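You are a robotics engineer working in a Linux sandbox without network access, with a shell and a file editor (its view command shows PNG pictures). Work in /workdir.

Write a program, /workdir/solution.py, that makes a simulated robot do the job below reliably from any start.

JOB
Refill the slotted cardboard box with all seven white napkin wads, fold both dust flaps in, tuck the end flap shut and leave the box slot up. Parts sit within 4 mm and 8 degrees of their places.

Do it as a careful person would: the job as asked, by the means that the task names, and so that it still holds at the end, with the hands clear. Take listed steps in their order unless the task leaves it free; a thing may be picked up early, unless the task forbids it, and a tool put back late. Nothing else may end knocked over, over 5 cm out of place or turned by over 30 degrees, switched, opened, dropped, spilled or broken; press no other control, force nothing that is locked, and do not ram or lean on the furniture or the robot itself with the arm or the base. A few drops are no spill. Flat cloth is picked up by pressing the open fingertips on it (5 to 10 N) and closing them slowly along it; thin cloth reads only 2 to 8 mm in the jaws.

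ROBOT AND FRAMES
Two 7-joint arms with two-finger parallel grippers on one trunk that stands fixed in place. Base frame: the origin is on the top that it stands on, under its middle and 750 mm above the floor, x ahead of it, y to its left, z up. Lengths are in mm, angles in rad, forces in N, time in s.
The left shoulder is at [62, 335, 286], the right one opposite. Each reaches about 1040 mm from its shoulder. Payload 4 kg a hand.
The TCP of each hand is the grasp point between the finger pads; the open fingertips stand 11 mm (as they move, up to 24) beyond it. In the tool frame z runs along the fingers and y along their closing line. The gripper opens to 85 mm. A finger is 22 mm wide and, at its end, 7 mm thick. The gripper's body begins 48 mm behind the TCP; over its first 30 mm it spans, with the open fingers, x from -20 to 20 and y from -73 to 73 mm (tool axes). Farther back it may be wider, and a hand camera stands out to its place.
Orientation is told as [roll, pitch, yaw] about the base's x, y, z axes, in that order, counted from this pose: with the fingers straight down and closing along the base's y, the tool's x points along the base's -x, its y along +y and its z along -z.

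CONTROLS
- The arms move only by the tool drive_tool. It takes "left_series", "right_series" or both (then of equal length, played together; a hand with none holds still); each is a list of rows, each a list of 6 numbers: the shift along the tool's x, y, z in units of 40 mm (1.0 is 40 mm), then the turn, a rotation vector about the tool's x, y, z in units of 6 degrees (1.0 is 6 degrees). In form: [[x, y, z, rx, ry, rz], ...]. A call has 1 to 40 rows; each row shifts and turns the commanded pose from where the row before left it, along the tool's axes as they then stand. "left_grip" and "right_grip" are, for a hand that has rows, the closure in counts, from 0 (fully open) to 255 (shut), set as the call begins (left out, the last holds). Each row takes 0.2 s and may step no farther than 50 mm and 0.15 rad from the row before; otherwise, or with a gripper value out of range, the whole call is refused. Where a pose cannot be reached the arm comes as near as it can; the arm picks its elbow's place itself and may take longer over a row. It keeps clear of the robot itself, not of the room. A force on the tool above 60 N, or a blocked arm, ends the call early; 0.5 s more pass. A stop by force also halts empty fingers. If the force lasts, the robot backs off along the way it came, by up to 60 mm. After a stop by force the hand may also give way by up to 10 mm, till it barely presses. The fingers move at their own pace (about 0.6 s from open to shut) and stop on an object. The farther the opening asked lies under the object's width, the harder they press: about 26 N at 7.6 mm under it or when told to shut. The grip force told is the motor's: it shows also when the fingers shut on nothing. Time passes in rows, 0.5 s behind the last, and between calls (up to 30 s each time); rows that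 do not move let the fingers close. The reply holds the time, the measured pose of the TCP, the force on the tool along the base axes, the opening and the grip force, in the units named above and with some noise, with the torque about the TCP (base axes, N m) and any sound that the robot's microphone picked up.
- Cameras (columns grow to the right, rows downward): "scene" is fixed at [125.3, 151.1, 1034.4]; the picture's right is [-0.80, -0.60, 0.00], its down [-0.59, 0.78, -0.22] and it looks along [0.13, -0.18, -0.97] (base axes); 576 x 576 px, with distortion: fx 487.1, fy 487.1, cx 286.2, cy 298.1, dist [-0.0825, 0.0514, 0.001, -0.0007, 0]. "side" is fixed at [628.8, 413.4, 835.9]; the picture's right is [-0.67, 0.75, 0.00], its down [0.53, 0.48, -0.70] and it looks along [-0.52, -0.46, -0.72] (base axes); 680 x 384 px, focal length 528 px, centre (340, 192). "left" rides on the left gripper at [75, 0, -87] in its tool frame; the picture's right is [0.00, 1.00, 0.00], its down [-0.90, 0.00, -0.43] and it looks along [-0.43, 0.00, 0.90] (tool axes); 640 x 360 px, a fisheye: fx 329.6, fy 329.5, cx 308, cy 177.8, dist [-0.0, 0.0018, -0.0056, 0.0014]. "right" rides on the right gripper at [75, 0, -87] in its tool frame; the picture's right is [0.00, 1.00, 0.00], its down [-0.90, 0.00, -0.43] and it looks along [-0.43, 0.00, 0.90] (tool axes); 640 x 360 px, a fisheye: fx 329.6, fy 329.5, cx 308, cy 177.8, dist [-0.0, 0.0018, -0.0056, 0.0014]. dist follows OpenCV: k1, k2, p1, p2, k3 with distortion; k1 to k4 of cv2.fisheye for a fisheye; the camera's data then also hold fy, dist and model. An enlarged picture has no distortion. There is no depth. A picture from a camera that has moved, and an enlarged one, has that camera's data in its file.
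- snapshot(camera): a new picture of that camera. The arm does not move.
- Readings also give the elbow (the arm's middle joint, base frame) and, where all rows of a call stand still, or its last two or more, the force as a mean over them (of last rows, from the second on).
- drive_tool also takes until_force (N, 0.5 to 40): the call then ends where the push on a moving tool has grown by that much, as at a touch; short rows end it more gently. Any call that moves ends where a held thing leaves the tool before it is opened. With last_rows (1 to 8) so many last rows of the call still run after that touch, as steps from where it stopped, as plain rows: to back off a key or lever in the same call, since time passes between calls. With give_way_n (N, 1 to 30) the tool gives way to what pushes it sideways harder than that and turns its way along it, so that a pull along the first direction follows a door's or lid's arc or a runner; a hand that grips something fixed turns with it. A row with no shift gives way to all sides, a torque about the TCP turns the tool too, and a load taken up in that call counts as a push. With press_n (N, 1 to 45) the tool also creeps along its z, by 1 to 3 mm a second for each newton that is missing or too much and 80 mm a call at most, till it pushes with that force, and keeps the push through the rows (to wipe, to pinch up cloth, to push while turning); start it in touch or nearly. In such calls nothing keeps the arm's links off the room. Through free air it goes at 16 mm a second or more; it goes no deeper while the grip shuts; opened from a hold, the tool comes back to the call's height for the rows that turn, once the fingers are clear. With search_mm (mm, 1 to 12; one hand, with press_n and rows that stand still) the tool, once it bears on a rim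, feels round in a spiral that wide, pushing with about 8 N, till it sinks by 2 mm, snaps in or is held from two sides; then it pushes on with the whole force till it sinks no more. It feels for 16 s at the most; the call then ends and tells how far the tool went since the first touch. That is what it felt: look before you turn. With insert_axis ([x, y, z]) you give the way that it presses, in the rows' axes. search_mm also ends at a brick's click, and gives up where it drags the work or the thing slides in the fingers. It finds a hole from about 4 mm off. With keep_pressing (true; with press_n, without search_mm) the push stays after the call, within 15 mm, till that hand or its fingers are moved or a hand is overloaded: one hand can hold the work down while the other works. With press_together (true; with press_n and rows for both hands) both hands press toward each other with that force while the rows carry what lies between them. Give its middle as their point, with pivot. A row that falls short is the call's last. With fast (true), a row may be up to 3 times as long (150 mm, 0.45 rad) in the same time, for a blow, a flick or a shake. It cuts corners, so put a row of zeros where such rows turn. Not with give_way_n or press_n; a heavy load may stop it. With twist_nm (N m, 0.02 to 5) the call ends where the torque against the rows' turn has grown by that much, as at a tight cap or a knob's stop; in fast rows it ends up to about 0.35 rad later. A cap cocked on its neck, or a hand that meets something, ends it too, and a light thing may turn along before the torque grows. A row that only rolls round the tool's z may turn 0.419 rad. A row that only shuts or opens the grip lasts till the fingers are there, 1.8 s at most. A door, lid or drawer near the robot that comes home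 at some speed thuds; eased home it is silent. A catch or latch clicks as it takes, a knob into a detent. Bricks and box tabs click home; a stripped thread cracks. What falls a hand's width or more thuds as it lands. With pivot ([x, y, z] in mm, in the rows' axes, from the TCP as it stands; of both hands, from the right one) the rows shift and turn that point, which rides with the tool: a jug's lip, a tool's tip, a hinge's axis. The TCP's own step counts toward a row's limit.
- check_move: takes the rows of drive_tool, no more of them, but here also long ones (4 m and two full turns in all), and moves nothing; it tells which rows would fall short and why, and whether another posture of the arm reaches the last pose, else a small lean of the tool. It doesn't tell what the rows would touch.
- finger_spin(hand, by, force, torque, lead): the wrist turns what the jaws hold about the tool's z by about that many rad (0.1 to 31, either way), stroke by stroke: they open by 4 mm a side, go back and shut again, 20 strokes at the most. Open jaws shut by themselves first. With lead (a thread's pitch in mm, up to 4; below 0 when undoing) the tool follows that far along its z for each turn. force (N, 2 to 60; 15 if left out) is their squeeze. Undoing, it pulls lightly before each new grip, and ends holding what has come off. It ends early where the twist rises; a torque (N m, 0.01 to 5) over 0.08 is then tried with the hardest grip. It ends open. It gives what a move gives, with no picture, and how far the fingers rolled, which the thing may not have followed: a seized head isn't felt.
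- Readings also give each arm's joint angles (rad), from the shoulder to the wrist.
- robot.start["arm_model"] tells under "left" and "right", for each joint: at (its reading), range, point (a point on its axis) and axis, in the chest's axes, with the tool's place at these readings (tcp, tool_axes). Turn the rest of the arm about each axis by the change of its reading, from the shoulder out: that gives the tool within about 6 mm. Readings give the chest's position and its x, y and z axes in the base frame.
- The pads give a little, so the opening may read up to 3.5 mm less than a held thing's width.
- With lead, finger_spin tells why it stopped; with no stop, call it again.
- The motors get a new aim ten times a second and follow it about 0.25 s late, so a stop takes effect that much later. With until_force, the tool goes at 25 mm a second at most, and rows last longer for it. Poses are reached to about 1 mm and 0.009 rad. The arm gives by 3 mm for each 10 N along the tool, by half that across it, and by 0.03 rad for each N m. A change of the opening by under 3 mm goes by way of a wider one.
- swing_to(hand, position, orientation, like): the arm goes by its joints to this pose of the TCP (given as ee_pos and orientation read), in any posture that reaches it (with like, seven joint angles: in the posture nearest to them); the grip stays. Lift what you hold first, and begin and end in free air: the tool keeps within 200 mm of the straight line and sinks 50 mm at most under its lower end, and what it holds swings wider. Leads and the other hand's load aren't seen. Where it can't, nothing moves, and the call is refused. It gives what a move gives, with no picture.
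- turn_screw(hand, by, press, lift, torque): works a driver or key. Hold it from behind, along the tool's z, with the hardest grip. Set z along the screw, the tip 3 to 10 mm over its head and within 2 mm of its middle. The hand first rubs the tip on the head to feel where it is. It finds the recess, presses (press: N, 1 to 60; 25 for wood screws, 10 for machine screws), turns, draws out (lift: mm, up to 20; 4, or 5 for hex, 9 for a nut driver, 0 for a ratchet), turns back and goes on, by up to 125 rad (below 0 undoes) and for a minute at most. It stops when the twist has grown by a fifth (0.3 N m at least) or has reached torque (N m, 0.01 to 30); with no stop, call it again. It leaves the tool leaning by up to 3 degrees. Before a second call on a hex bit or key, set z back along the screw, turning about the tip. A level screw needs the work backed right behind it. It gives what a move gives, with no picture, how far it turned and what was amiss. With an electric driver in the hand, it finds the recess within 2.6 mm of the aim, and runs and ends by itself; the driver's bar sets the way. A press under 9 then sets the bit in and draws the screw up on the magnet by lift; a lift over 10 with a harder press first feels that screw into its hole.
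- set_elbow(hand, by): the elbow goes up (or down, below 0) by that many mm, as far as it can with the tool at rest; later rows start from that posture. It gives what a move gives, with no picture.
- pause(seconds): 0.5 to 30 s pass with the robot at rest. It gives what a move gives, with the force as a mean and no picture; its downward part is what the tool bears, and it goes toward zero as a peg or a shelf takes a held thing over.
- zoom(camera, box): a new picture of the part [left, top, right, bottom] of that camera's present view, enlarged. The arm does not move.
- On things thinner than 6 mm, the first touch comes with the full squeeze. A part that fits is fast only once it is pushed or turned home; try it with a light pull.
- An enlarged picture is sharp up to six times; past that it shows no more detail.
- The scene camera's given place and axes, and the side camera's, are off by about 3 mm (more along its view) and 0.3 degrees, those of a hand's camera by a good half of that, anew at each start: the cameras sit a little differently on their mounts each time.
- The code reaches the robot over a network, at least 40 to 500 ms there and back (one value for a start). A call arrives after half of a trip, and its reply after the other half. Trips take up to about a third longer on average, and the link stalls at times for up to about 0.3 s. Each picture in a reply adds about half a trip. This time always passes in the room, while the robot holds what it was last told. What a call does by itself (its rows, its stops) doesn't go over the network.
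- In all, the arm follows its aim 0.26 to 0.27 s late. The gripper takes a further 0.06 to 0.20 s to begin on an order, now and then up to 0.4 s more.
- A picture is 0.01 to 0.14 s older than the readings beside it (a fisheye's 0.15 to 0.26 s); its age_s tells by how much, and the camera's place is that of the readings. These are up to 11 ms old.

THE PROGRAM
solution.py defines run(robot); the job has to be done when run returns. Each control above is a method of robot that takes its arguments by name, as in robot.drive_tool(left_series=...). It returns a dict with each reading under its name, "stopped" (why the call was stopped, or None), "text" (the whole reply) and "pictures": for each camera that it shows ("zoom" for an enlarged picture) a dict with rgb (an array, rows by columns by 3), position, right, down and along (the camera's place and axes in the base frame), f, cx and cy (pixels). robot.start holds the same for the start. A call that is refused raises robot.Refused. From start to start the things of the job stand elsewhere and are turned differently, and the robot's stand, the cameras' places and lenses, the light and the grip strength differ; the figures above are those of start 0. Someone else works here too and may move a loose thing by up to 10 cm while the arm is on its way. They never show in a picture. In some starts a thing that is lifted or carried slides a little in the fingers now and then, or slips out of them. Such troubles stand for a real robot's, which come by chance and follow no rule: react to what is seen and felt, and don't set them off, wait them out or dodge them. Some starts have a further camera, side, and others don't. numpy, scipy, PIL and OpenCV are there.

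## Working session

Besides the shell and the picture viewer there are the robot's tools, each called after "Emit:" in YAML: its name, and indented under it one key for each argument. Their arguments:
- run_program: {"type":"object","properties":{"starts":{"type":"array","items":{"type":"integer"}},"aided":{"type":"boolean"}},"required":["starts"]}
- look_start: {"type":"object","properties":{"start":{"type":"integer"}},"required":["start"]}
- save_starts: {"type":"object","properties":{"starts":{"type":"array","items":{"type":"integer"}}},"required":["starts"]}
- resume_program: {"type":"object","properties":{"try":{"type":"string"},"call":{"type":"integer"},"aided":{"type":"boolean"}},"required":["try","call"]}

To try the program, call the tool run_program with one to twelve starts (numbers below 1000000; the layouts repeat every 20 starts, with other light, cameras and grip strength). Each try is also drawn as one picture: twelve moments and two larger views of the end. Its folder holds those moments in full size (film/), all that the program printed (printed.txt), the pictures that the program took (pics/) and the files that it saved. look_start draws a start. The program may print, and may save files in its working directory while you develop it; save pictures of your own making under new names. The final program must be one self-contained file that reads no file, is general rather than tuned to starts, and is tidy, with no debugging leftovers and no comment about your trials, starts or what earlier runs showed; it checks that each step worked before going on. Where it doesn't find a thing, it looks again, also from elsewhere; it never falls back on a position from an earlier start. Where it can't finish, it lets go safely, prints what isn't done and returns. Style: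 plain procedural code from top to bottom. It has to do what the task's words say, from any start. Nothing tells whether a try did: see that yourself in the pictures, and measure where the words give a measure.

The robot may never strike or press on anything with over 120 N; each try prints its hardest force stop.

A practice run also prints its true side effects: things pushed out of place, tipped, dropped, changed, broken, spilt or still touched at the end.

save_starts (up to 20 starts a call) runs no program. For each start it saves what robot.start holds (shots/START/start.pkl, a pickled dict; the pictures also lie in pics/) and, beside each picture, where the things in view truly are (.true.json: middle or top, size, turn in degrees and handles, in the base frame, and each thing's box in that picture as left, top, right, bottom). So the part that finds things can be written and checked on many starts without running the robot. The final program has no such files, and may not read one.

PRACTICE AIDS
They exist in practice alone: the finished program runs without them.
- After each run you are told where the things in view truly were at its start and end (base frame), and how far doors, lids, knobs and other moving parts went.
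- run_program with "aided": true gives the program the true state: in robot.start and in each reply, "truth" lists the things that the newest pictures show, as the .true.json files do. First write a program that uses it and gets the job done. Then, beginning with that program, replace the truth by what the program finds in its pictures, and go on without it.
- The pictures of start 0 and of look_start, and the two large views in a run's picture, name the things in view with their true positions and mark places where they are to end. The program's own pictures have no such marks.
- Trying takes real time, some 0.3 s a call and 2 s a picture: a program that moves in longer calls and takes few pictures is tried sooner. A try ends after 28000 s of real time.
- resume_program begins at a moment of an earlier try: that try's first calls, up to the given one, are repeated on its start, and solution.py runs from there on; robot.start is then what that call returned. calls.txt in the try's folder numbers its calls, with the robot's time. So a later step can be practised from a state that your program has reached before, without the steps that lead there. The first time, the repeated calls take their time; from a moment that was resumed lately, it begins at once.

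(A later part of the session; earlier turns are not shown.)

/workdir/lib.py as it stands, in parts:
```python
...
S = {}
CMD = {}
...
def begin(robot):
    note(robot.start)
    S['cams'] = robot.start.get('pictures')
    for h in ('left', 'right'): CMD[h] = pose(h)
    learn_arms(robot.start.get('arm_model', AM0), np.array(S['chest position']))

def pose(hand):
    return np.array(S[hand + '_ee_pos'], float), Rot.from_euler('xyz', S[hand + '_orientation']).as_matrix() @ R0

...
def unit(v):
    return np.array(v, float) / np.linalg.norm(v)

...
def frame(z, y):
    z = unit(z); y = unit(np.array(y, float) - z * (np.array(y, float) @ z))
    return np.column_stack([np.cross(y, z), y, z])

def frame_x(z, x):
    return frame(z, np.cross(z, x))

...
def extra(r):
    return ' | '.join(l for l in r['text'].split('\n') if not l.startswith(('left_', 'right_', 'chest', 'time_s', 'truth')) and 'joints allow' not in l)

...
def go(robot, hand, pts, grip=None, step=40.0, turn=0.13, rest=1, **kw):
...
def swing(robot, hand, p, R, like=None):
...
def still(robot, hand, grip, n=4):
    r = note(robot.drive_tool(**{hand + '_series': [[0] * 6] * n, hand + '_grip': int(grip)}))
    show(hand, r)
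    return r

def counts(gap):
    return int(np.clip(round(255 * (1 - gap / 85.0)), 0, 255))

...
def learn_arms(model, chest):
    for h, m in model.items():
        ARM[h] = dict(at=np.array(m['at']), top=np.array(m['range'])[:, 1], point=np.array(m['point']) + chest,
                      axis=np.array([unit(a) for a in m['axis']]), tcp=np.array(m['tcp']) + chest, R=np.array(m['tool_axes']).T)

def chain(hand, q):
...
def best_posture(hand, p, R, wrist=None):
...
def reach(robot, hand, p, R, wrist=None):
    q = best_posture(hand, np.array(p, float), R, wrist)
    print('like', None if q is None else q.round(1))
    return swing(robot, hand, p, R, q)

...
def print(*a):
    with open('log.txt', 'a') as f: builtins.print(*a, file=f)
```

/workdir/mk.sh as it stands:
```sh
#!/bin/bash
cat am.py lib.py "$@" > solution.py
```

View /workdir/v/a.png

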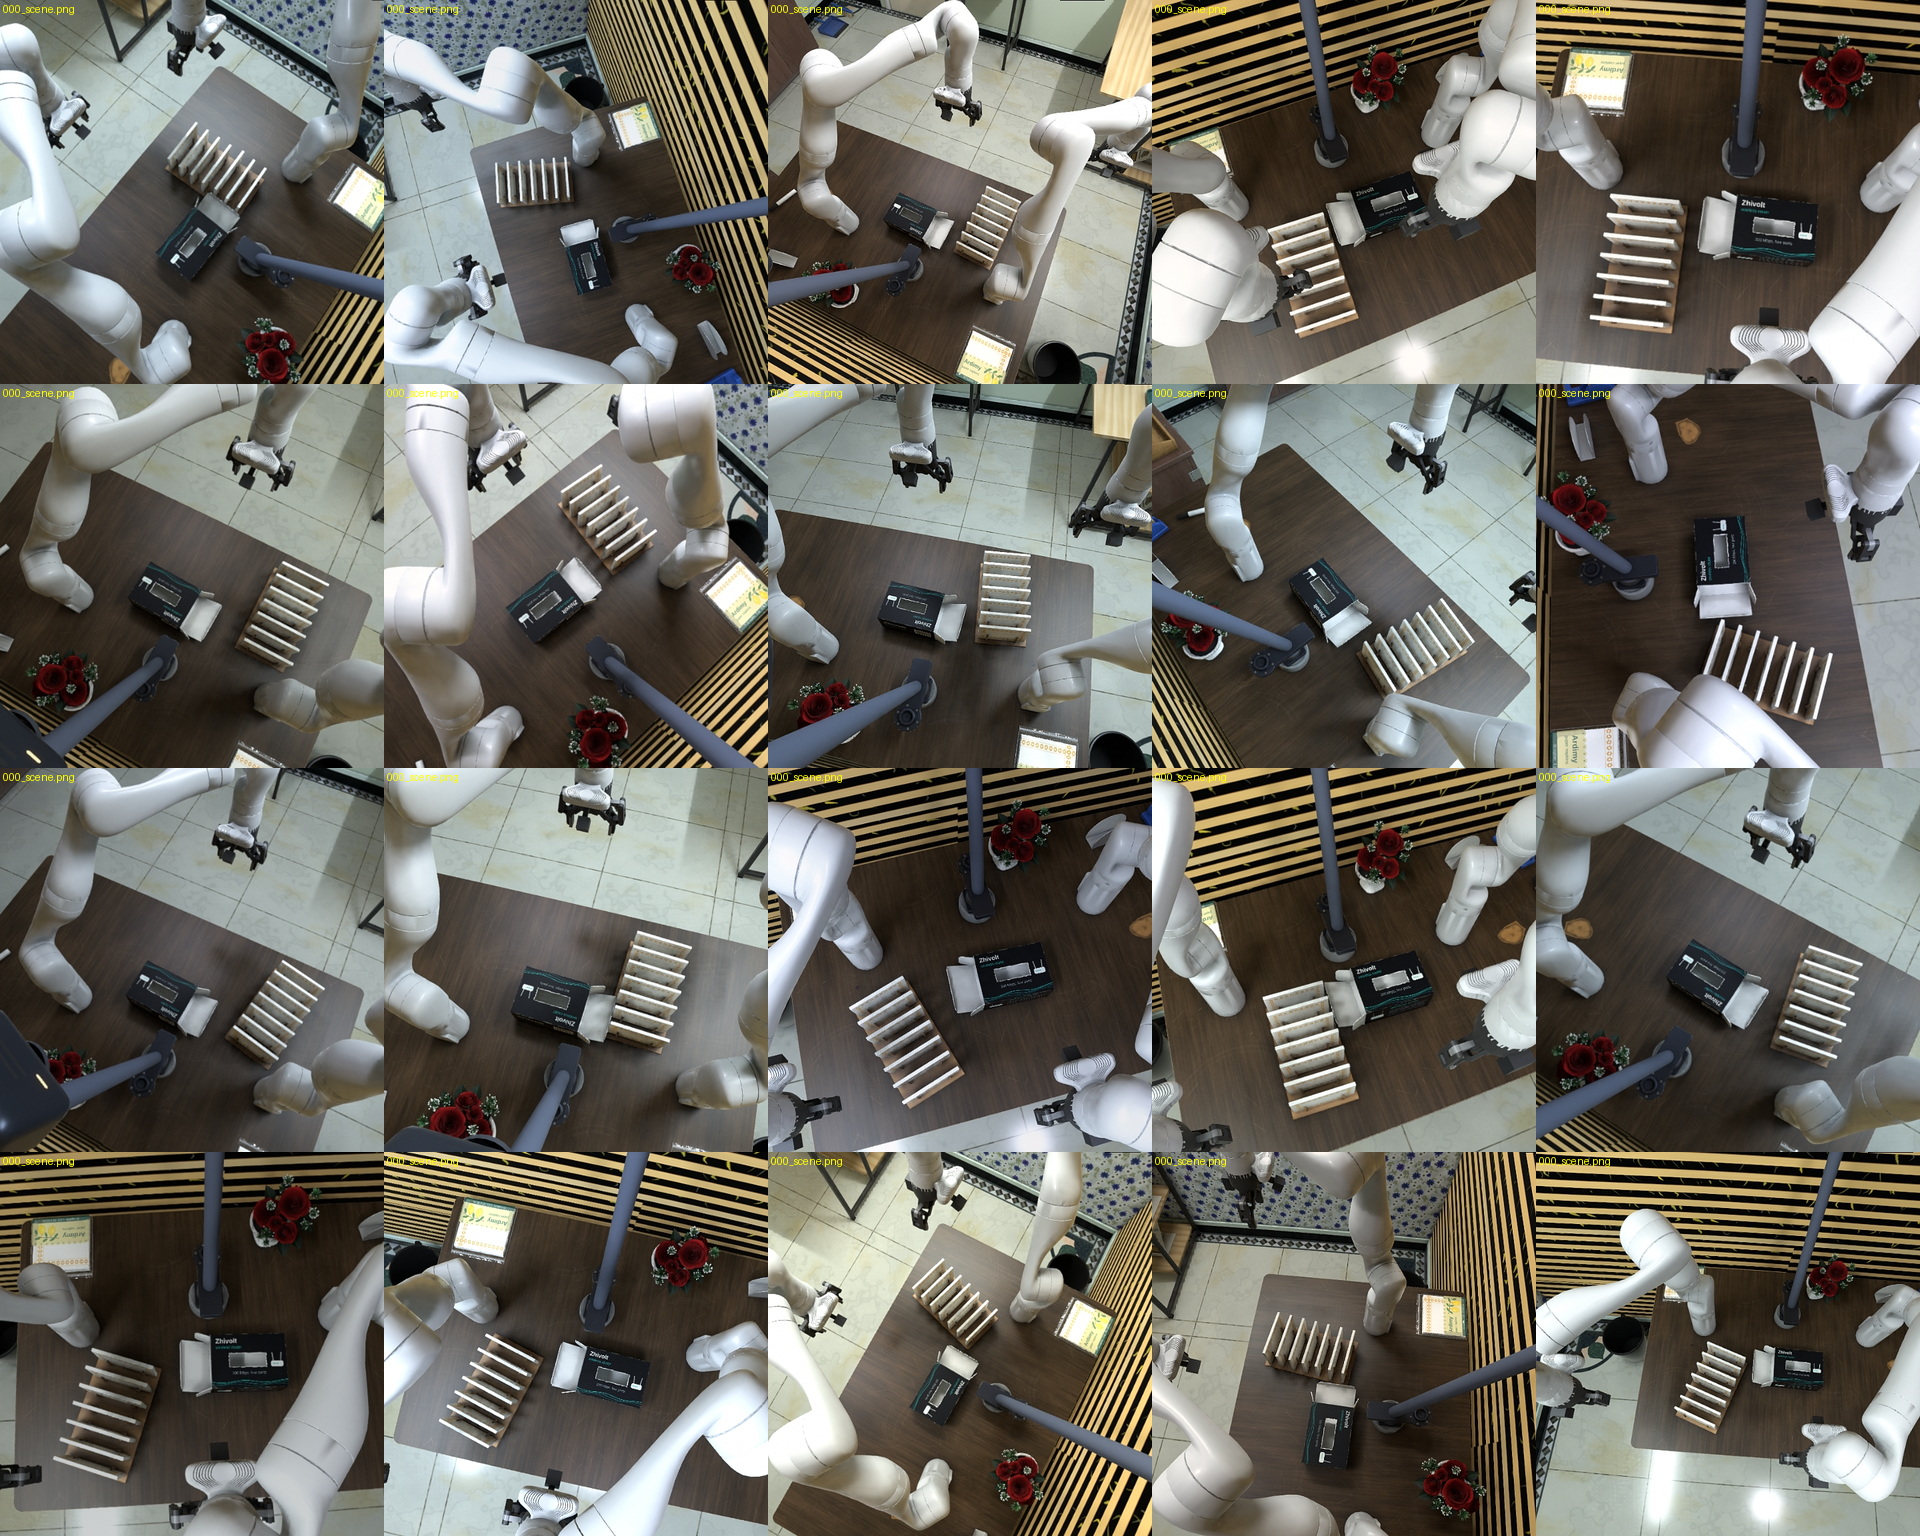

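```bash
cd /workdir; cat > a1.py <<'EOF'

import pickle
TH = np.radians(50); AH = unit([-0.6, -0.8, 0])
A = AH * np.cos(TH) + Z * np.sin(TH); N = -AH * np.sin(TH) + Z * np.cos(TH); W = np.cross(N, A)
LT = np.array([330, 290, 85.0])
MO = LT + 154 * A - 89 * N
def M(a, w, n): return MO + a * A + w * W + n * N
def ahead(gap): return 11 + 57.5*(np.sqrt(1-((gap/2-6)/57.5)**2)-np.sqrt(1-(36.5/57.5)**2))
PHI=np.radians(35); GE,GU=58,42
K=[0]
def look(robot,cam,tag):
    r=robot.snapshot(camera=cam); K[0]+=1
    d={k:v for k,v in r.items() if k not in('text',)}; d['S']={k:v for k,v in S.items() if k.startswith(('left_','right_'))}
    pickle.dump(d,open('d%03d_%s.pkl'%(K[0],tag),'wb'))
    T=r['truth']; b=[t for t in T if 'slotted' in t['name']]
    s='  LOOK %s t=%.0f'%(tag,r['time_s'])
    if b:
        p,R=pose('left'); s+=' box %s yaw %s tilt %s inhand %s'%(b[0]['centre'],b[0]['yaw'],b[0]['tilt'],(R.T@(b[0]['centre']-p)).round(0))
    p,R=pose('right')
    for t in T:
        if 'wad' in t['name'] and t['centre'][2]>130 and np.linalg.norm(t['centre']-p)<130: s+=' wad %s %s %s'%((R.T@(t['centre']-p)).round(0),t['yaw'],t['tilt'])
    s+=' '+str({t['name'][:2]:t['now'] for t in T if 'now' in t})
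    print(s)
    return T
def tip(R, a, w, n, gap=0): return (M(a, w, n) - ahead(gap) * R[:, 2], R)
def boxof(T):
    b=[t for t in T if 'slotted' in t['name']][0]
    a=np.radians(b['yaw']); L=np.array([np.cos(a),np.sin(a),0]); L*=np.sign(L[1])
    return np.array([*b['centre'][:2],0.]),L
def wadsof(T): return sorted([t for t in T if 'wad' in t['name'] and t['centre'][1]<0 and 55<t['centre'][2]<67],key=lambda t:-t['centre'][0])
def wadpose(t):
    a=np.radians(t['yaw']); e=np.array([np.cos(a),np.sin(a),0]); e*=np.sign(e[1])
    return np.array(t['centre'])+GE*e+GU*Z, e, frame_x(-e*np.sin(PHI)-Z*np.cos(PHI),-e)
def show(hand, r, end=None):
    p, R = pose(hand); F=np.linalg.norm(S[hand + '_ft_force']); x=extra(r)
    e=0 if end is None else np.linalg.norm(p-end[0])
    if F>3 or e>6 or r['stopped'] or x or S.get('showq'):
        print(hand[0], 't=%.1f' % S['time_s'], p.round(0), 'err %.1f'%e, 'F', S[hand + '_ft_force'], 'gap', S[hand + '_finger_gap'], 'q %s' % np.round(S[hand + '_joint angles'], 1).tolist(),'elb',np.round(S[hand+'_elbow']), r['stopped'] or '', x)
def run(robot):
    begin(robot); S['showq']=1
    T=robot.start['truth']; C,L=boxof(T); ws=wadsof(T); print('box',C,L.round(2),len(ws),[w['centre'] for w in ws][::3],ws[0]['yaw'])
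    p,e,R=wadpose(ws[len(ws)//2])
    if not reach(robot,'right',p+190*Z+20*e,R,-1): return
    look(robot,'right','survey')
    RL=frame(-Z,L)
    go(robot,'left',[([400,150,300],RL),(C+65*L+30*X+210*Z,RL)],grip=counts(70),rest=2)
    C,L=boxof(look(robot,'left','boxhigh')); RL=frame(-Z,L)
    go(robot,'left',[(C+65*L+135*Z,RL)],step=20,rest=2)
    C,L=boxof(look(robot,'left','boxlow')); RL=frame(-Z,L)
    go(robot,'left',[(C+65*L+135*Z,RL),(C+65*L+90*Z,RL)],step=10)
    still(robot,'left',255,4)
    look(robot,'left','boxgrip')
    home=CMD['left']
    go(robot,'left',[(C+85*L+98*Z,RL),(C+110*L+120*Z,RL),([330,280,120],frame(-Z,-AH)),(LT,frame(-N,-A))],step=20,turn=0.08,rest=2)
    look(robot,'left','boxwork')
    S['showq']=0
    for k in range(7):
        if k==0: ws=wadsof(look(robot,'scene','scene'))or ws
        p,e,R=wadpose(ws[0])
        q=best_posture('right',p+120*Z+20*e,R,-1)
        if not swing(robot,'right',p+120*Z+20*e,R,q): return
        go(robot,'right',[(p+70*Z+20*e,R)],grip=counts(24),rest=2)
        ws=wadsof(look(robot,'right','hover%d'%k))
        p2,e,R=wadpose(ws[0])
        if np.linalg.norm(p2-p)>3: print('WAD MOVED',p,p2)
        p=p2; ws=ws[1:]
        go(robot,'right',[(p+70*Z+20*e,R),(p-40*R[:,2],R),(p,R)],step=10)
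        still(robot,'right',255,3)
        if not go(robot,'right',[(p+60*Z,R),(p+130*Z,R)],step=15): look(robot,'scene','lost'); return
        look(robot,'right','lift%d'%k)
        s=np.radians(10); E=A*np.cos(s)+N*np.sin(s)
        Q=frame_x(-E*np.sin(PHI)-W*np.cos(PHI),W)
        at=lambda d:(M(0,GU,70)+d*E,Q)
        S['showq']=k in(0,6)
        if not go(robot,'right',[([290,-120,380],Q),at(250),at(190)],rest=2): look(robot,'scene','lost'); return
        S['showq']=0
        look(robot,'right','front%d'%k)
        if not go(robot,'right',[at(70)],step=8): look(robot,'scene','lost'); return
        still(robot,'right',counts(20),3)
        go(robot,'right',[at(150),at(230)]+[([290,-120,380],Q)]*(k<6))
    look(robot,'left','boxfull')
    S['showq']=1
    f=np.radians(40); RR=frame_x(-A*np.cos(f)-N*np.sin(f),N)
    if not go(robot,'right',[tip(RR,120,60,150)],grip=255): return
    S['showq']=0
    look(robot,'right','mouth')
    for sg in (1,-1):
        go(robot,'right',[tip(RR,60,95*sg,110),tip(RR,22,95*sg,55)],step=15)
        go(robot,'right',[tip(RR,a,w*sg,55) for a,w in [(22,62),(16,45),(7,38)]],step=4)
        go(robot,'right',[tip(RR,25,30*sg,70),tip(RR,60,0,110)],step=10)
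    look(robot,'right','folded')
    go(robot,'right',[tip(RR,45,0,95,80)],grip=counts(80),rest=3)
    go(robot,'right',[tip(RR,15,0,58,80)],step=6,rest=0)
    go(robot,'right',[tip(RR,8,0,58,80)],step=2,rest=4)
    go(robot,'right',[tip(RR,15,0,66,80)],step=2,rest=0)
    go(robot,'right',[tip(RR,45,0,120,80),tip(RR,110,0,130,80)],step=10)
    look(robot,'right','pressed')
    f=np.radians(22); G=12
    RR=frame_x(-A*np.cos(f)-N*np.sin(f),W)
    up=N*np.cos(f)-A*np.sin(f)
    def f2(an,back=0): return (M(an[0],0,an[1])-up*G/2-(ahead(G)+back)*RR[:,2],RR)
    def on(al,be,slack=0,deep=0):
        al=np.radians(al); t=G*np.cos(np.pi/2-f-al)-1-slack; r=77.5+t*np.tan(np.radians(be))-deep
        return np.array([0,2])+r*np.array([np.sin(al),np.cos(al)])+t*np.array([-np.cos(al),np.sin(al)])
    S['showq']=1
    if not go(robot,'right',[f2(on(44,0,3),40)],grip=counts(G),rest=2): return
    S['showq']=0
    look(robot,'right','pretuck')
    D=5
    go(robot,'right',[f2(on(44,0,3),8),f2(on(44,0,3),0),f2(on(40,-10)),f2(on(32,-20))]+[f2(on(a,-20,0,D)) for a in(24,17,13,10,8,6)],step=2,rest=2)
    look(robot,'right','entering')
    a,n=on(6,-20)
    go(robot,'right',[f2((a,n+7.5))],step=2)
    go(robot,'right',[f2((a-14,n+7.5))],step=1.5,until_force=4)
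    go(robot,'right',[f2((a,n+7.5),40)],step=8)
    look(robot,'right','tucked')
    go(robot,'right',[f2((a,n+7.5),100),([300,-150,380],RR)])
    S['showq']=1
    p,RL=home
    go(robot,'left',[([330,280,120],frame(-Z,-AH)),(p+30*Z,RL),(p+6*Z,RL)],step=20,turn=0.08)
    go(robot,'left',[(p-3*Z,RL)],step=2,until_force=4)
    still(robot,'left',counts(66),3)
    go(robot,'left',[(p+50*Z,RL),(p+150*Z+50*X,RL)],step=20)
    look(robot,'left','done')
EOF
./mk.sh a1.py
```

```text
(no output)
```

Emit:
run_program:
  starts: [0,3,9]
  aided: true

```text
start 0: the program crashed; ended at 13 s after 2 calls; force stops 0; side effects: none; picture: runs/012_start0/film.png
truly, at the start (base frame, mm): slotted cardboard box middle [180.0, 81.0, 41.0], turned 88.0 degrees; white napkin wad middle [388.0, -145.0, 61.0], turned 92.0 degrees; white napkin wad middle [346.0, -147.0, 61.0], turned 92.0 degrees; white napkin wad middle [304.0, -148.0, 61.0], turned 92.0 degrees; white napkin wad middle [262.0, -149.0, 61.0], turned 92.0 degrees; white napkin wad middle [220.0, -156.0, 61.0], turned 91.0 degrees; white napkin wad middle [178.0, -153.0, 61.0], turned 92.0 degrees; white napkin wad middle [136.0, -152.0, 61.0], turned 92.0 degrees; wooden peg rack middle [262.0, -149.0, 28.0], turned 92.0 degrees; front dust flap middle [244.0, -27.0, 39.0], turned to 111.6 degrees (shut 0.0, open 120.0); tuck tab middle [175.0, -77.0, 47.0], turned to 41.9 degrees (shut 0.0, open 80.0)
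truly, at the end (base frame, mm): slotted cardboard box middle [180.0, 81.0, 41.0], turned 88.0 degrees; white napkin wad middle [388.0, -145.0, 61.0], turned 92.0 degrees; white napkin wad middle [346.0, -147.0, 61.0], turned 92.0 degrees; white napkin wad middle [304.0, -148.0, 61.0], turned 92.0 degrees; white napkin wad middle [262.0, -149.0, 61.0], turned 92.0 degrees; white napkin wad middle [220.0, -156.0, 61.0], turned 91.0 degrees; white napkin wad middle [178.0, -153.0, 61.0], turned 92.0 degrees; white napkin wad middle [136.0, -152.0, 61.0], turned 92.0 degrees; front dust flap middle [244.0, -27.0, 39.0], turned to 111.6 degrees (shut 0.0, open 120.0); tuck tab middle [175.0, -77.0, 47.0], turned to 41.9 degrees (shut 0.0, open 80.0); box end flap middle [176.0, -43.0, 21.0], turned to 60.5 degrees (shut 0.0, open 90.0); wooden peg rack middle [262.0, -149.0, 28.0], turned 92.0 degrees; rear dust flap middle [109.0, -22.0, 39.0], turned to 111.7 degrees (shut 0.0, open 120.0)
truly, parts that move: front dust flap turns from 0 (shut) to 120 (open) degrees: 111.6 at the start, 111.6 to 111.6 on the way, 111.6 at the end; tuck tab turns from 0 (shut) to 80 (open) degrees: 41.9 at the start, 41.9 to 41.9 on the way, 41.9 at the end; box end flap turns from 0 (shut) to 90 (open) degrees: 60.5 at the start, 60.5 to 60.5 on the way, 60.5 at the end; rear dust flap turns from 0 (shut) to 120 (open) degrees: 111.7 at the start, 111.7 to 111.7 on the way, 111.7 at the end
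Traceback (most recent call last):
  File "solution.py", line 228, in run
    look(robot,'right','survey')
    ~~~~^^^^^^^^^^^^^^^^^^^^^^^^
  File "solution.py", line 200, in look
    s='  LOOK %s t=%.0f'%(tag,r['time_s'])
                              ~^^^^^^^^^^
KeyError: 'time_s'

start 3: the program ran to its end; ended at 0 s after 1 calls; force stops 0; side effects: none; picture: runs/012_start3/film.png
truly, at the start (base frame, mm): slotted cardboard box middle [230.0, 80.0, 41.0], turned 88.0 degrees; white napkin wad middle [455.0, -184.0, 61.0], turned 87.0 degrees; white napkin wad middle [413.0, -181.0, 61.0], turned 87.0 degrees; white napkin wad middle [371.0, -179.0, 61.0], turned 87.0 degrees; white napkin wad middle [329.0, -177.0, 61.0], turned 87.0 degrees; white napkin wad middle [287.0, -175.0, 61.0], turned 87.0 degrees; white napkin wad middle [245.0, -173.0, 61.0], turned 87.0 degrees; white napkin wad middle [204.0, -170.0, 61.0], turned 87.0 degrees; front dust flap middle [293.0, -28.0, 39.0], turned to 111.0 degrees (shut 0.0, open 120.0); wooden peg rack middle [329.0, -177.0, 28.0], turned 87.0 degrees; tuck tab middle [224.0, -79.0, 46.0], turned to 45.0 degrees (shut 0.0, open 80.0); box end flap middle [225.0, -44.0, 20.0], turned to 61.4 degrees (shut 0.0, open 90.0); rear dust flap middle [159.0, -23.0, 39.0], turned to 111.1 degrees (shut 0.0, open 120.0)
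truly, at the end (base frame, mm): slotted cardboard box middle [230.0, 80.0, 41.0], turned 88.0 degrees; white napkin wad middle [455.0, -184.0, 61.0], turned 87.0 degrees; white napkin wad middle [413.0, -181.0, 61.0], turned 87.0 degrees; white napkin wad middle [371.0, -179.0, 61.0], turned 87.0 degrees; white napkin wad middle [329.0, -177.0, 61.0], turned 87.0 degrees; white napkin wad middle [287.0, -175.0, 61.0], turned 87.0 degrees; white napkin wad middle [245.0, -173.0, 61.0], turned 87.0 degrees; white napkin wad middle [204.0, -170.0, 61.0], turned 87.0 degrees; front dust flap middle [293.0, -28.0, 39.0], turned to 111.0 degrees (shut 0.0, open 120.0); wooden peg rack middle [329.0, -177.0, 28.0], turned 87.0 degrees; tuck tab middle [224.0, -79.0, 46.0], turned to 45.0 degrees (shut 0.0, open 80.0); box end flap middle [225.0, -44.0, 20.0], turned to 61.4 degrees (shut 0.0, open 90.0); rear dust flap middle [159.0, -23.0, 39.0], turned to 111.1 degrees (shut 0.0, open 120.0)
truly, parts that move: front dust flap turns from 0 (shut) to 120 (open) degrees: 111 at the start, 111 to 111 on the way, 111 at the end; tuck tab turns from 0 (shut) to 80 (open) degrees: 45 at the start, 45 to 45 on the way, 45 at the end; box end flap turns from 0 (shut) to 90 (open) degrees: 61.4 at the start, 61.4 to 61.4 on the way, 61.4 at the end; rear dust flap turns from 0 (shut) to 120 (open) degrees: 111.1 at the start, 111.1 to 111.1 on the way, 111.1 at the end

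start 9: the program ran to its end; ended at 0 s after 1 calls; force stops 0; side effects: none; picture: runs/012_start9/film.png
truly, at the start (base frame, mm): slotted cardboard box middle [230.0, 30.0, 41.0], turned 88.0 degrees; white napkin wad middle [416.0, -321.0, 61.0], turned 66.0 degrees; white napkin wad middle [377.0, -304.0, 61.0], turned 66.0 degrees; white napkin wad middle [339.0, -287.0, 61.0], turned 66.0 degrees; white napkin wad middle [300.0, -270.0, 61.0], turned 66.0 degrees; white napkin wad middle [262.0, -253.0, 61.0], turned 66.0 degrees; white napkin wad middle [224.0, -236.0, 61.0], turned 66.0 degrees; white napkin wad middle [185.0, -219.0, 61.0], turned 66.0 degrees; front dust flap middle [294.0, -78.0, 39.0], turned to 111.0 degrees (shut 0.0, open 120.0); tuck tab middle [224.0, -128.0, 46.0], turned to 45.0 degrees (shut 0.0, open 80.0); box end flap middle [226.0, -94.0, 20.0], turned to 61.4 degrees (shut 0.0, open 90.0); wooden peg rack middle [300.0, -270.0, 28.0], turned 66.0 degrees; rear dust flap middle [159.0, -73.0, 39.0], turned to 111.1 degrees (shut 0.0, open 120.0)
truly, at the end (base frame, mm): slotted cardboard box middle [230.0, 30.0, 41.0], turned 88.0 degrees; white napkin wad middle [416.0, -321.0, 61.0], turned 66.0 degrees; white napkin wad middle [377.0, -304.0, 61.0], turned 66.0 degrees; white napkin wad middle [339.0, -287.0, 61.0], turned 66.0 degrees; white napkin wad middle [300.0, -270.0, 61.0], turned 66.0 degrees; white napkin wad middle [262.0, -253.0, 61.0], turned 66.0 degrees; white napkin wad middle [224.0, -236.0, 61.0], turned 66.0 degrees; white napkin wad middle [185.0, -219.0, 61.0], turned 66.0 degrees; front dust flap middle [294.0, -78.0, 39.0], turned to 111.0 degrees (shut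 0.0, open 120.0); tuck tab middle [224.0, -128.0, 46.0], turned to 45.0 degrees (shut 0.0, open 80.0); box end flap middle [226.0, -94.0, 20.0], turned to 61.4 degrees (shut 0.0, open 90.0); wooden peg rack middle [300.0, -270.0, 28.0], turned 66.0 degrees; rear dust flap middle [159.0, -73.0, 39.0], turned to 111.1 degrees (shut 0.0, open 120.0)
truly, parts that move: front dust flap turns from 0 (shut) to 120 (open) degrees: 111 at the start, 111 to 111 on the way, 111 at the end; tuck tab turns from 0 (shut) to 80 (open) degrees: 45 at the start, 45 to 45 on the way, 45 at the end; box end flap turns from 0 (shut) to 90 (open) degrees: 61.4 at the start, 61.4 to 61.4 on the way, 61.4 at the end; rear dust flap turns from 0 (shut) to 120 (open) degrees: 111.1 at the start, 111.1 to 111.1 on the way, 111.1 at the end
```

```bash
cd /workdir; for d in $(ls -d runs/* | tail -3); do echo == $d; cut -c1-230 $d/log.txt; done
```

```text
== runs/012_start0
box [180.  81.   0.] [0.03 1.   0.  ] 7 [[388.0, -145.0, 61.0], [262.0, -149.0, 61.0], [136.0, -152.0, 61.0]] 92.0
like [ 0.8  0.5 -0.5  1.5 -2.8 -1.8  0.2]
r t=12.8 [259. -71. 293.] err 0.2 F [-0.4, 0.3, 0.4] gap 85.1 q [0.8, 0.5, -0.5, 1.5, -2.7, -1.8, 0.2] elb [ 200. -184.  654.]  
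== runs/012_start3
box [230.  80.   0.] [0.03 1.   0.  ] 7 [[455.0, -184.0, 61.0], [329.0, -177.0, 61.0], [204.0, -170.0, 61.0]] 87.0
like [ 0.7  0.5 -0.5  1.4 -2.7 -1.8  0.3]
swing refused it found no way there; nothing moved
== runs/012_start9
box [230.  30.   0.] [0.03 1.   0.  ] 7 [[416.0, -321.0, 61.0], [300.0, -270.0, 61.0], [185.0, -219.0, 61.0]] 66.0
like [ 0.3  0.4 -0.5  1.6 -2.8 -1.8  0.2]
swing refused it found no way there; nothing moved
```

```bash
cd /workdir; cat > t1.py <<'EOF'
import pickle, numpy as np
import lib
from lib import *
import builtins; print=builtins.print
np.set_printoptions(precision=1,suppress=True,linewidth=200)
PHI=np.radians(35)
for s in [0,1,2,3,6,7,9,14,19]:
    d=pickle.load(open(f'shots/{s}/start.pkl','rb')); learn_arms(d['arm_model'],np.array(d['chest position']))
    R=frame_x(-Y*np.sin(PHI)-Z*np.cos(PHI),-Y); p=np.array([330,-220,300.])
    q1=best_posture('right',p,R,-1); q0=np.array(d['right_joint angles'])
    qm=(q0+q1)/2; qm[1]=0.1; qm[3]=2.15; qm[2]=qm[0]; qm[5]=-0.3
    print(s,q0,qm,q1,chain('right',qm)[0])
    for a,b in((q0,qm),(qm,q1)):
        P=np.array([chain('right',a+(b-a)*t)[0] for t in np.linspace(0,1,11)])
        u=unit(P[-1]-P[0]); t=np.clip((P-P[0])@u,0,np.linalg.norm(P[-1]-P[0])); dev=np.linalg.norm(P-P[0]-t[:,None]*u,axis=1)
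        print('   dev',dev.max().round(),'min',P.min(0),'max',P.max(0))
EOF
python3 t1.py
```

```text
0 [-0.7  0.6 -1.3  1.6  0.6  1.4  2.5] [-0.2  0.1 -0.2  2.1 -1.  -0.3  1.5] [ 0.3  0.3 -0.7  1.8 -2.6 -1.7  0.5] [ 603.9 -409.   357.8]
   dev 157.0 min [ 461.7 -409.   259. ] max [ 621.6 -142.4  357.8]
   dev 40.0 min [ 323.2 -409.   299.4] max [ 620.1 -224.5  383.4]
1 [ 0.1  0.4  0.8  1.4 -0.3  1.5 -2.5] [ 0.2  0.1  0.2  2.1 -1.4 -0.3 -1. ] [ 0.3  0.3 -0.7  1.8 -2.6 -1.7  0.5] [ 586.5 -417.9  332.9]
   dev 84.0 min [ 467.7 -506.   322.8] max [ 655.3 -375.   359. ]
   dev 40.0 min [ 323.3 -417.9  293.7] max [ 592.9 -224.3  342.4]
2 [ 0.2  0.6  0.9  1.3 -0.4  1.4 -2.5] [ 0.2  0.1  0.2  2.1 -1.5 -0.3 -1. ] [ 0.3  0.3 -0.7  1.8 -2.6 -1.7  0.5] [ 581.8 -418.8  327.5]
   dev 106.0 min [ 539.6 -488.2  270.8] max [ 679.9 -378.2  342.4]
   dev 41.0 min [ 323.2 -418.8  291.3] max [ 586.8 -224.2  333.8]
3 [ 2.2 -0.5  1.4  1.6  0.5  1.6  2.3] [ 1.2  0.1  1.2  2.1 -1.1 -0.3  1.4] [ 0.3  0.3 -0.7  1.8 -2.6 -1.7  0.5] [ 609.5 -390.7  396.8]
   dev 190.0 min [ 390.5 -390.7  367.8] max [620.7 -95.  410.3]
   dev 43.0 min [ 323.3 -390.7  298.9] max [ 620.  -224.3  422.8]
6 [ 0.7  0.5  1.4  1.7 -0.5  1.4 -2.3] [ 0.5  0.1  0.5  2.1 -1.5 -0.3 -0.9] [ 0.3  0.3 -0.7  1.8 -2.6 -1.7  0.5] [ 583.8 -415.9  333. ]
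   dev 60.0 min [ 426.1 -439.4  273. ] max [ 629.8 -378.3  334.3]
   dev 42.0 min [ 323.2 -415.9  291.3] max [ 588.2 -224.5  339.1]
7 [ 1.9 -0.6  1.3  1.7  0.6  1.7  2.5] [ 1.1  0.1  1.1  2.1 -1.  -0.3  1.5] [ 0.3  0.3 -0.7  1.8 -2.6 -1.7  0.5] [ 613.1 -390.   393.3]
   dev 217.0 min [ 397.2 -390.   352.8] max [ 619.2 -164.3  411.5]
   dev 45.0 min [ 323.2 -390.   299.8] max [ 625.5 -224.3  421.9]
9 [-0.5  0.3  0.3  1.4 -0.1  1.4 -2.4] [-0.1  0.1 -0.1  2.1 -1.4 -0.3 -1. ] [ 0.3  0.3 -0.7  1.8 -2.6 -1.7  0.5] [ 587.6 -418.7  336.2]
   dev 59.0 min [ 404.8 -614.9  312. ] max [ 642.1 -407.4  357.7]
   dev 39.0 min [ 323.2 -418.7  295.5] max [ 595.8 -224.3  348.5]
14 [-0.5  0.4  0.3  1.4 -0.1  1.3 -2.4] [-0.1  0.1 -0.1  2.1 -1.4 -0.3 -1. ] [ 0.3  0.3 -0.7  1.8 -2.6 -1.7  0.5] [ 587.3 -419.3  335.7]
   dev 58.0 min [ 430.6 -617.2  276. ] max [ 644.5 -410.4  347.4]
   dev 39.0 min [ 323.2 -419.3  295.4] max [ 595.3 -224.4  347.6]
19 [-0.1  0.4  0.7  1.3 -0.2  1.5 -2.4] [ 0.1  0.1  0.1  2.1 -1.4 -0.3 -1. ] [ 0.3  0.3 -0.7  1.8 -2.6 -1.7  0.5] [ 586.  -419.   332.6]
   dev 80.0 min [ 441.8 -569.   332.6] max [ 656.1 -399.2  366.2]
   dev 40.0 min [ 323.3 -419.   294.2] max [ 592.8 -224.5  342.6]
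```

```bash
cd /workdir; python3 - <<'EOF'
s=open('a1.py').read()
s=s.replace("r['time_s'])","S['time_s'])")
s=s.replace('''def run(robot):''','''def swing_joints(robot,hand,q,splits=2):
    if swing(robot,hand,*chain(hand,q)[:2],q): return True
    mid=(np.array(S[hand+'_joint angles'])+q)/2
    return splits>0 and swing_joints(robot,hand,mid,splits-1) and swing_joints(robot,hand,q,splits-1)
READY=(np.array([330,-220,300.]),frame_x(-Y*np.sin(PHI)-Z*np.cos(PHI),-Y))
def get_ready(robot):
    q1=best_posture('right',*READY,-1); q0=np.array(S['right_joint angles'])
    if q0[5]>0:
        qm=(q0+q1)/2; qm[1]=0.1; qm[3]=2.15; qm[2]=qm[0]; qm[5]=-0.3
        if not swing_joints(robot,'right',qm): return False
    return swing(robot,'right',*READY,q1) or swing_joints(robot,'right',q1)
def run(robot):''')
s=s.replace('''    p,e,R=wadpose(ws[len(ws)//2])
    if not reach(robot,'right',p+190*Z+20*e,R,-1): return
    look(robot,'right','survey')
''','')
s=s.replace('''    S['showq']=0
    for k in range(7):
        if k==0: ws=wadsof(look(robot,'scene','scene'))or ws
        p,e,R=wadpose(ws[0])
        q=best_posture('right',p+120*Z+20*e,R,-1)
        if not swing(robot,'right',p+120*Z+20*e,R,q): return
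        go(robot,'right',[(p+70*Z+20*e,R)],grip=counts(24),rest=2)
''','''    for k in range(7):
        if not get_ready(robot): return
        if k==0: ws=wadsof(look(robot,'right','survey'))
        p,e,R=wadpose(ws[0])
        S['showq']=k in(0,6)
        go(robot,'right',[(p+120*Z+20*e,R),(p+70*Z+20*e,R)],grip=counts(24),rest=2)
        S['showq']=0
''')
s=s.replace("[at(150),at(230)]+[([290,-120,380],Q)]*(k<6)","[at(150),at(230)]+[([290,-60,380],Q),READY]*(k<6)")
open('a1.py','w').write(s)
EOF
./mk.sh a1.py
```

```text
(no output)
```

Emit:
run_program:
  starts: [0,3,9]
  aided: true

```text
start 0: the program ran to its end; ended at 296 s after 126 calls; force stops 0; side effects: none; picture: runs/013_start0/film.png
truly, at the start (base frame, mm): slotted cardboard box middle [180.0, 81.0, 41.0], turned 88.0 degrees; white napkin wad middle [388.0, -145.0, 61.0], turned 92.0 degrees; white napkin wad middle [346.0, -147.0, 61.0], turned 92.0 degrees; white napkin wad middle [304.0, -148.0, 61.0], turned 92.0 degrees; white napkin wad middle [262.0, -149.0, 61.0], turned 92.0 degrees; white napkin wad middle [220.0, -156.0, 61.0], turned 91.0 degrees; white napkin wad middle [178.0, -153.0, 61.0], turned 92.0 degrees; white napkin wad middle [136.0, -152.0, 61.0], turned 92.0 degrees; wooden peg rack middle [262.0, -149.0, 28.0], turned 92.0 degrees; front dust flap middle [244.0, -27.0, 39.0], turned to 111.6 degrees (shut 0.0, open 120.0); tuck tab middle [175.0, -77.0, 47.0], turned to 41.9 degrees (shut 0.0, open 80.0)
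truly, at the end (base frame, mm): slotted cardboard box middle [183.0, 83.0, 41.0], turned 88.0 degrees; white napkin wad middle [183.0, 96.0, 6.0], turned -92.0 degrees; white napkin wad middle [193.0, 96.0, 15.0], turned -92.0 degrees; white napkin wad middle [188.0, 96.0, 23.0], turned -92.0 degrees; white napkin wad middle [190.0, 96.0, 31.0], turned -92.0 degrees; white napkin wad middle [192.0, 96.0, 40.0], turned -92.0 degrees; white napkin wad middle [193.0, 96.0, 48.0], turned -92.0 degrees; white napkin wad middle [192.0, 96.0, 57.0], turned -92.0 degrees; front dust flap middle [224.0, -9.0, 39.0], turned to 11.0 degrees (shut 0.0, open 120.0); tuck tab middle [179.0, -45.0, 74.0], turned to 43.5 degrees (shut 0.0, open 80.0); rear dust flap middle [136.0, -6.0, 39.0], turned to 11.0 degrees (shut 0.0, open 120.0); box end flap middle [179.0, -28.0, 35.0], turned to 31.8 degrees (shut 0.0, open 90.0); wooden peg rack middle [261.0, -149.0, 28.0], turned 92.0 degrees; artificial rose bunch middle [-157.0, 195.0, 129.0], turned 90.0 degrees
truly, parts that move: front dust flap turns from 0 (shut) to 120 (open) degrees: 111.6 at the start, -1 to 111.7 on the way, 11 at the end; tuck tab turns from 0 (shut) to 80 (open) degrees: 41.9 at the start, 0.9 to 44.9 on the way, 43.5 at the end; rear dust flap turns from 0 (shut) to 120 (open) degrees: 111.7 at the start, -4.4 to 111.8 on the way, 11 at the end; box end flap turns from 0 (shut) to 90 (open) degrees: 60.5 at the start, 8 to 75 on the way, 31.8 at the end

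start 3: the program ran to its end; ended at 296 s after 126 calls; force stops 0; side effects: napkin box broken; picture: runs/013_start3/film.png
truly, at the start (base frame, mm): slotted cardboard box middle [230.0, 80.0, 41.0], turned 88.0 degrees; white napkin wad middle [455.0, -184.0, 61.0], turned 87.0 degrees; white napkin wad middle [413.0, -181.0, 61.0], turned 87.0 degrees; white napkin wad middle [371.0, -179.0, 61.0], turned 87.0 degrees; white napkin wad middle [329.0, -177.0, 61.0], turned 87.0 degrees; white napkin wad middle [287.0, -175.0, 61.0], turned 87.0 degrees; white napkin wad middle [245.0, -173.0, 61.0], turned 87.0 degrees; white napkin wad middle [204.0, -170.0, 61.0], turned 87.0 degrees; front dust flap middle [293.0, -28.0, 39.0], turned to 111.0 degrees (shut 0.0, open 120.0); wooden peg rack middle [329.0, -177.0, 28.0], turned 87.0 degrees; tuck tab middle [224.0, -79.0, 46.0], turned to 45.0 degrees (shut 0.0, open 80.0); box end flap middle [225.0, -44.0, 20.0], turned to 61.4 degrees (shut 0.0, open 90.0); rear dust flap middle [159.0, -23.0, 39.0], turned to 111.1 degrees (shut 0.0, open 120.0)
truly, at the end (base frame, mm): slotted cardboard box middle [233.0, 82.0, 46.0], turned 87.0 degrees; white napkin wad middle [234.0, 94.0, 12.0], turned -93.0 degrees; white napkin wad middle [241.0, 92.0, 20.0], turned -93.0 degrees; white napkin wad middle [238.0, 92.0, 28.0], turned -93.0 degrees; white napkin wad middle [233.0, 92.0, 37.0], turned -93.0 degrees; white napkin wad middle [183.0, 228.0, 4.0], turned 83.0 degrees; white napkin wad middle [228.0, 91.0, 45.0], turned -93.0 degrees; white napkin wad middle [228.0, 91.0, 54.0], turned -93.0 degrees; front dust flap middle [293.0, -27.0, 38.0], turned to 102.7 degrees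 (shut 0.0, open 120.0); rear dust flap middle [163.0, -21.0, 38.0], turned to 102.8 degrees (shut 0.0, open 120.0); box end flap middle [227.0, -43.0, 13.0], turned to 69.1 degrees (shut 0.0, open 90.0); tuck tab middle [225.0, -81.0, 32.0], turned to 44.9 degrees (shut 0.0, open 80.0); wooden peg rack middle [332.0, -177.0, 28.0], turned 88.0 degrees; artificial rose bunch middle [-106.0, 195.0, 129.0], turned 90.0 degrees
truly, parts that move: front dust flap turns from 0 (shut) to 120 (open) degrees: 111 at the start, 102.7 to 111 on the way, 102.7 at the end; tuck tab turns from 0 (shut) to 80 (open) degrees: 45 at the start, 44.9 to 45.1 on the way, 44.9 at the end; box end flap turns from 0 (shut) to 90 (open) degrees: 61.4 at the start, 61.4 to 69.1 on the way, 69.1 at the end; rear dust flap turns from 0 (shut) to 120 (open) degrees: 111.1 at the start, 102.8 to 148.4 on the way, 102.8 at the end

start 9: the program ran to its end; ended at 337 s after 126 calls; force stops 0; side effects: none; picture: runs/013_start9/film.png
truly, at the start (base frame, mm): slotted cardboard box middle [230.0, 30.0, 41.0], turned 88.0 degrees; white napkin wad middle [416.0, -321.0, 61.0], turned 66.0 degrees; white napkin wad middle [377.0, -304.0, 61.0], turned 66.0 degrees; white napkin wad middle [339.0, -287.0, 61.0], turned 66.0 degrees; white napkin wad middle [300.0, -270.0, 61.0], turned 66.0 degrees; white napkin wad middle [262.0, -253.0, 61.0], turned 66.0 degrees; white napkin wad middle [224.0, -236.0, 61.0], turned 66.0 degrees; white napkin wad middle [185.0, -219.0, 61.0], turned 66.0 degrees; front dust flap middle [294.0, -78.0, 39.0], turned to 111.0 degrees (shut 0.0, open 120.0); tuck tab middle [224.0, -128.0, 46.0], turned to 45.0 degrees (shut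 0.0, open 80.0); box end flap middle [226.0, -94.0, 20.0], turned to 61.4 degrees (shut 0.0, open 90.0); wooden peg rack middle [300.0, -270.0, 28.0], turned 66.0 degrees; rear dust flap middle [159.0, -73.0, 39.0], turned to 111.1 degrees (shut 0.0, open 120.0)
truly, at the end (base frame, mm): slotted cardboard box middle [232.0, 33.0, 41.0], turned 88.0 degrees; white napkin wad middle [232.0, 46.0, 6.0], turned -92.0 degrees; white napkin wad middle [241.0, 45.0, 15.0], turned -92.0 degrees; white napkin wad middle [232.0, 46.0, 23.0], turned -92.0 degrees; white napkin wad middle [225.0, 46.0, 31.0], turned -92.0 degrees; white napkin wad middle [239.0, 46.0, 40.0], turned -92.0 degrees; white napkin wad middle [237.0, 46.0, 48.0], turned -92.0 degrees; white napkin wad middle [228.0, 46.0, 57.0], turned -92.0 degrees; front dust flap middle [272.0, -60.0, 39.0], turned to 11.7 degrees (shut 0.0, open 120.0); tuck tab middle [227.0, -98.0, 73.0], turned to 43.8 degrees (shut 0.0, open 80.0); rear dust flap middle [184.0, -57.0, 39.0], turned to 11.7 degrees (shut 0.0, open 120.0); box end flap middle [227.0, -79.0, 34.0], turned to 33.9 degrees (shut 0.0, open 90.0); wooden peg rack middle [301.0, -270.0, 28.0], turned 66.0 degrees; artificial rose bunch middle [-106.0, 145.0, 129.0], turned 90.0 degrees
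truly, parts that move: front dust flap turns from 0 (shut) to 120 (open) degrees: 111 at the start, 1 to 111 on the way, 11.7 at the end; tuck tab turns from 0 (shut) to 80 (open) degrees: 45 at the start, -0.1 to 45 on the way, 43.8 at the end; box end flap turns from 0 (shut) to 90 (open) degrees: 61.4 at the start, 8.4 to 75.1 on the way, 33.9 at the end; rear dust flap turns from 0 (shut) to 120 (open) degrees: 111.1 at the start, 1.2 to 111.1 on the way, 11.7 at the end
```

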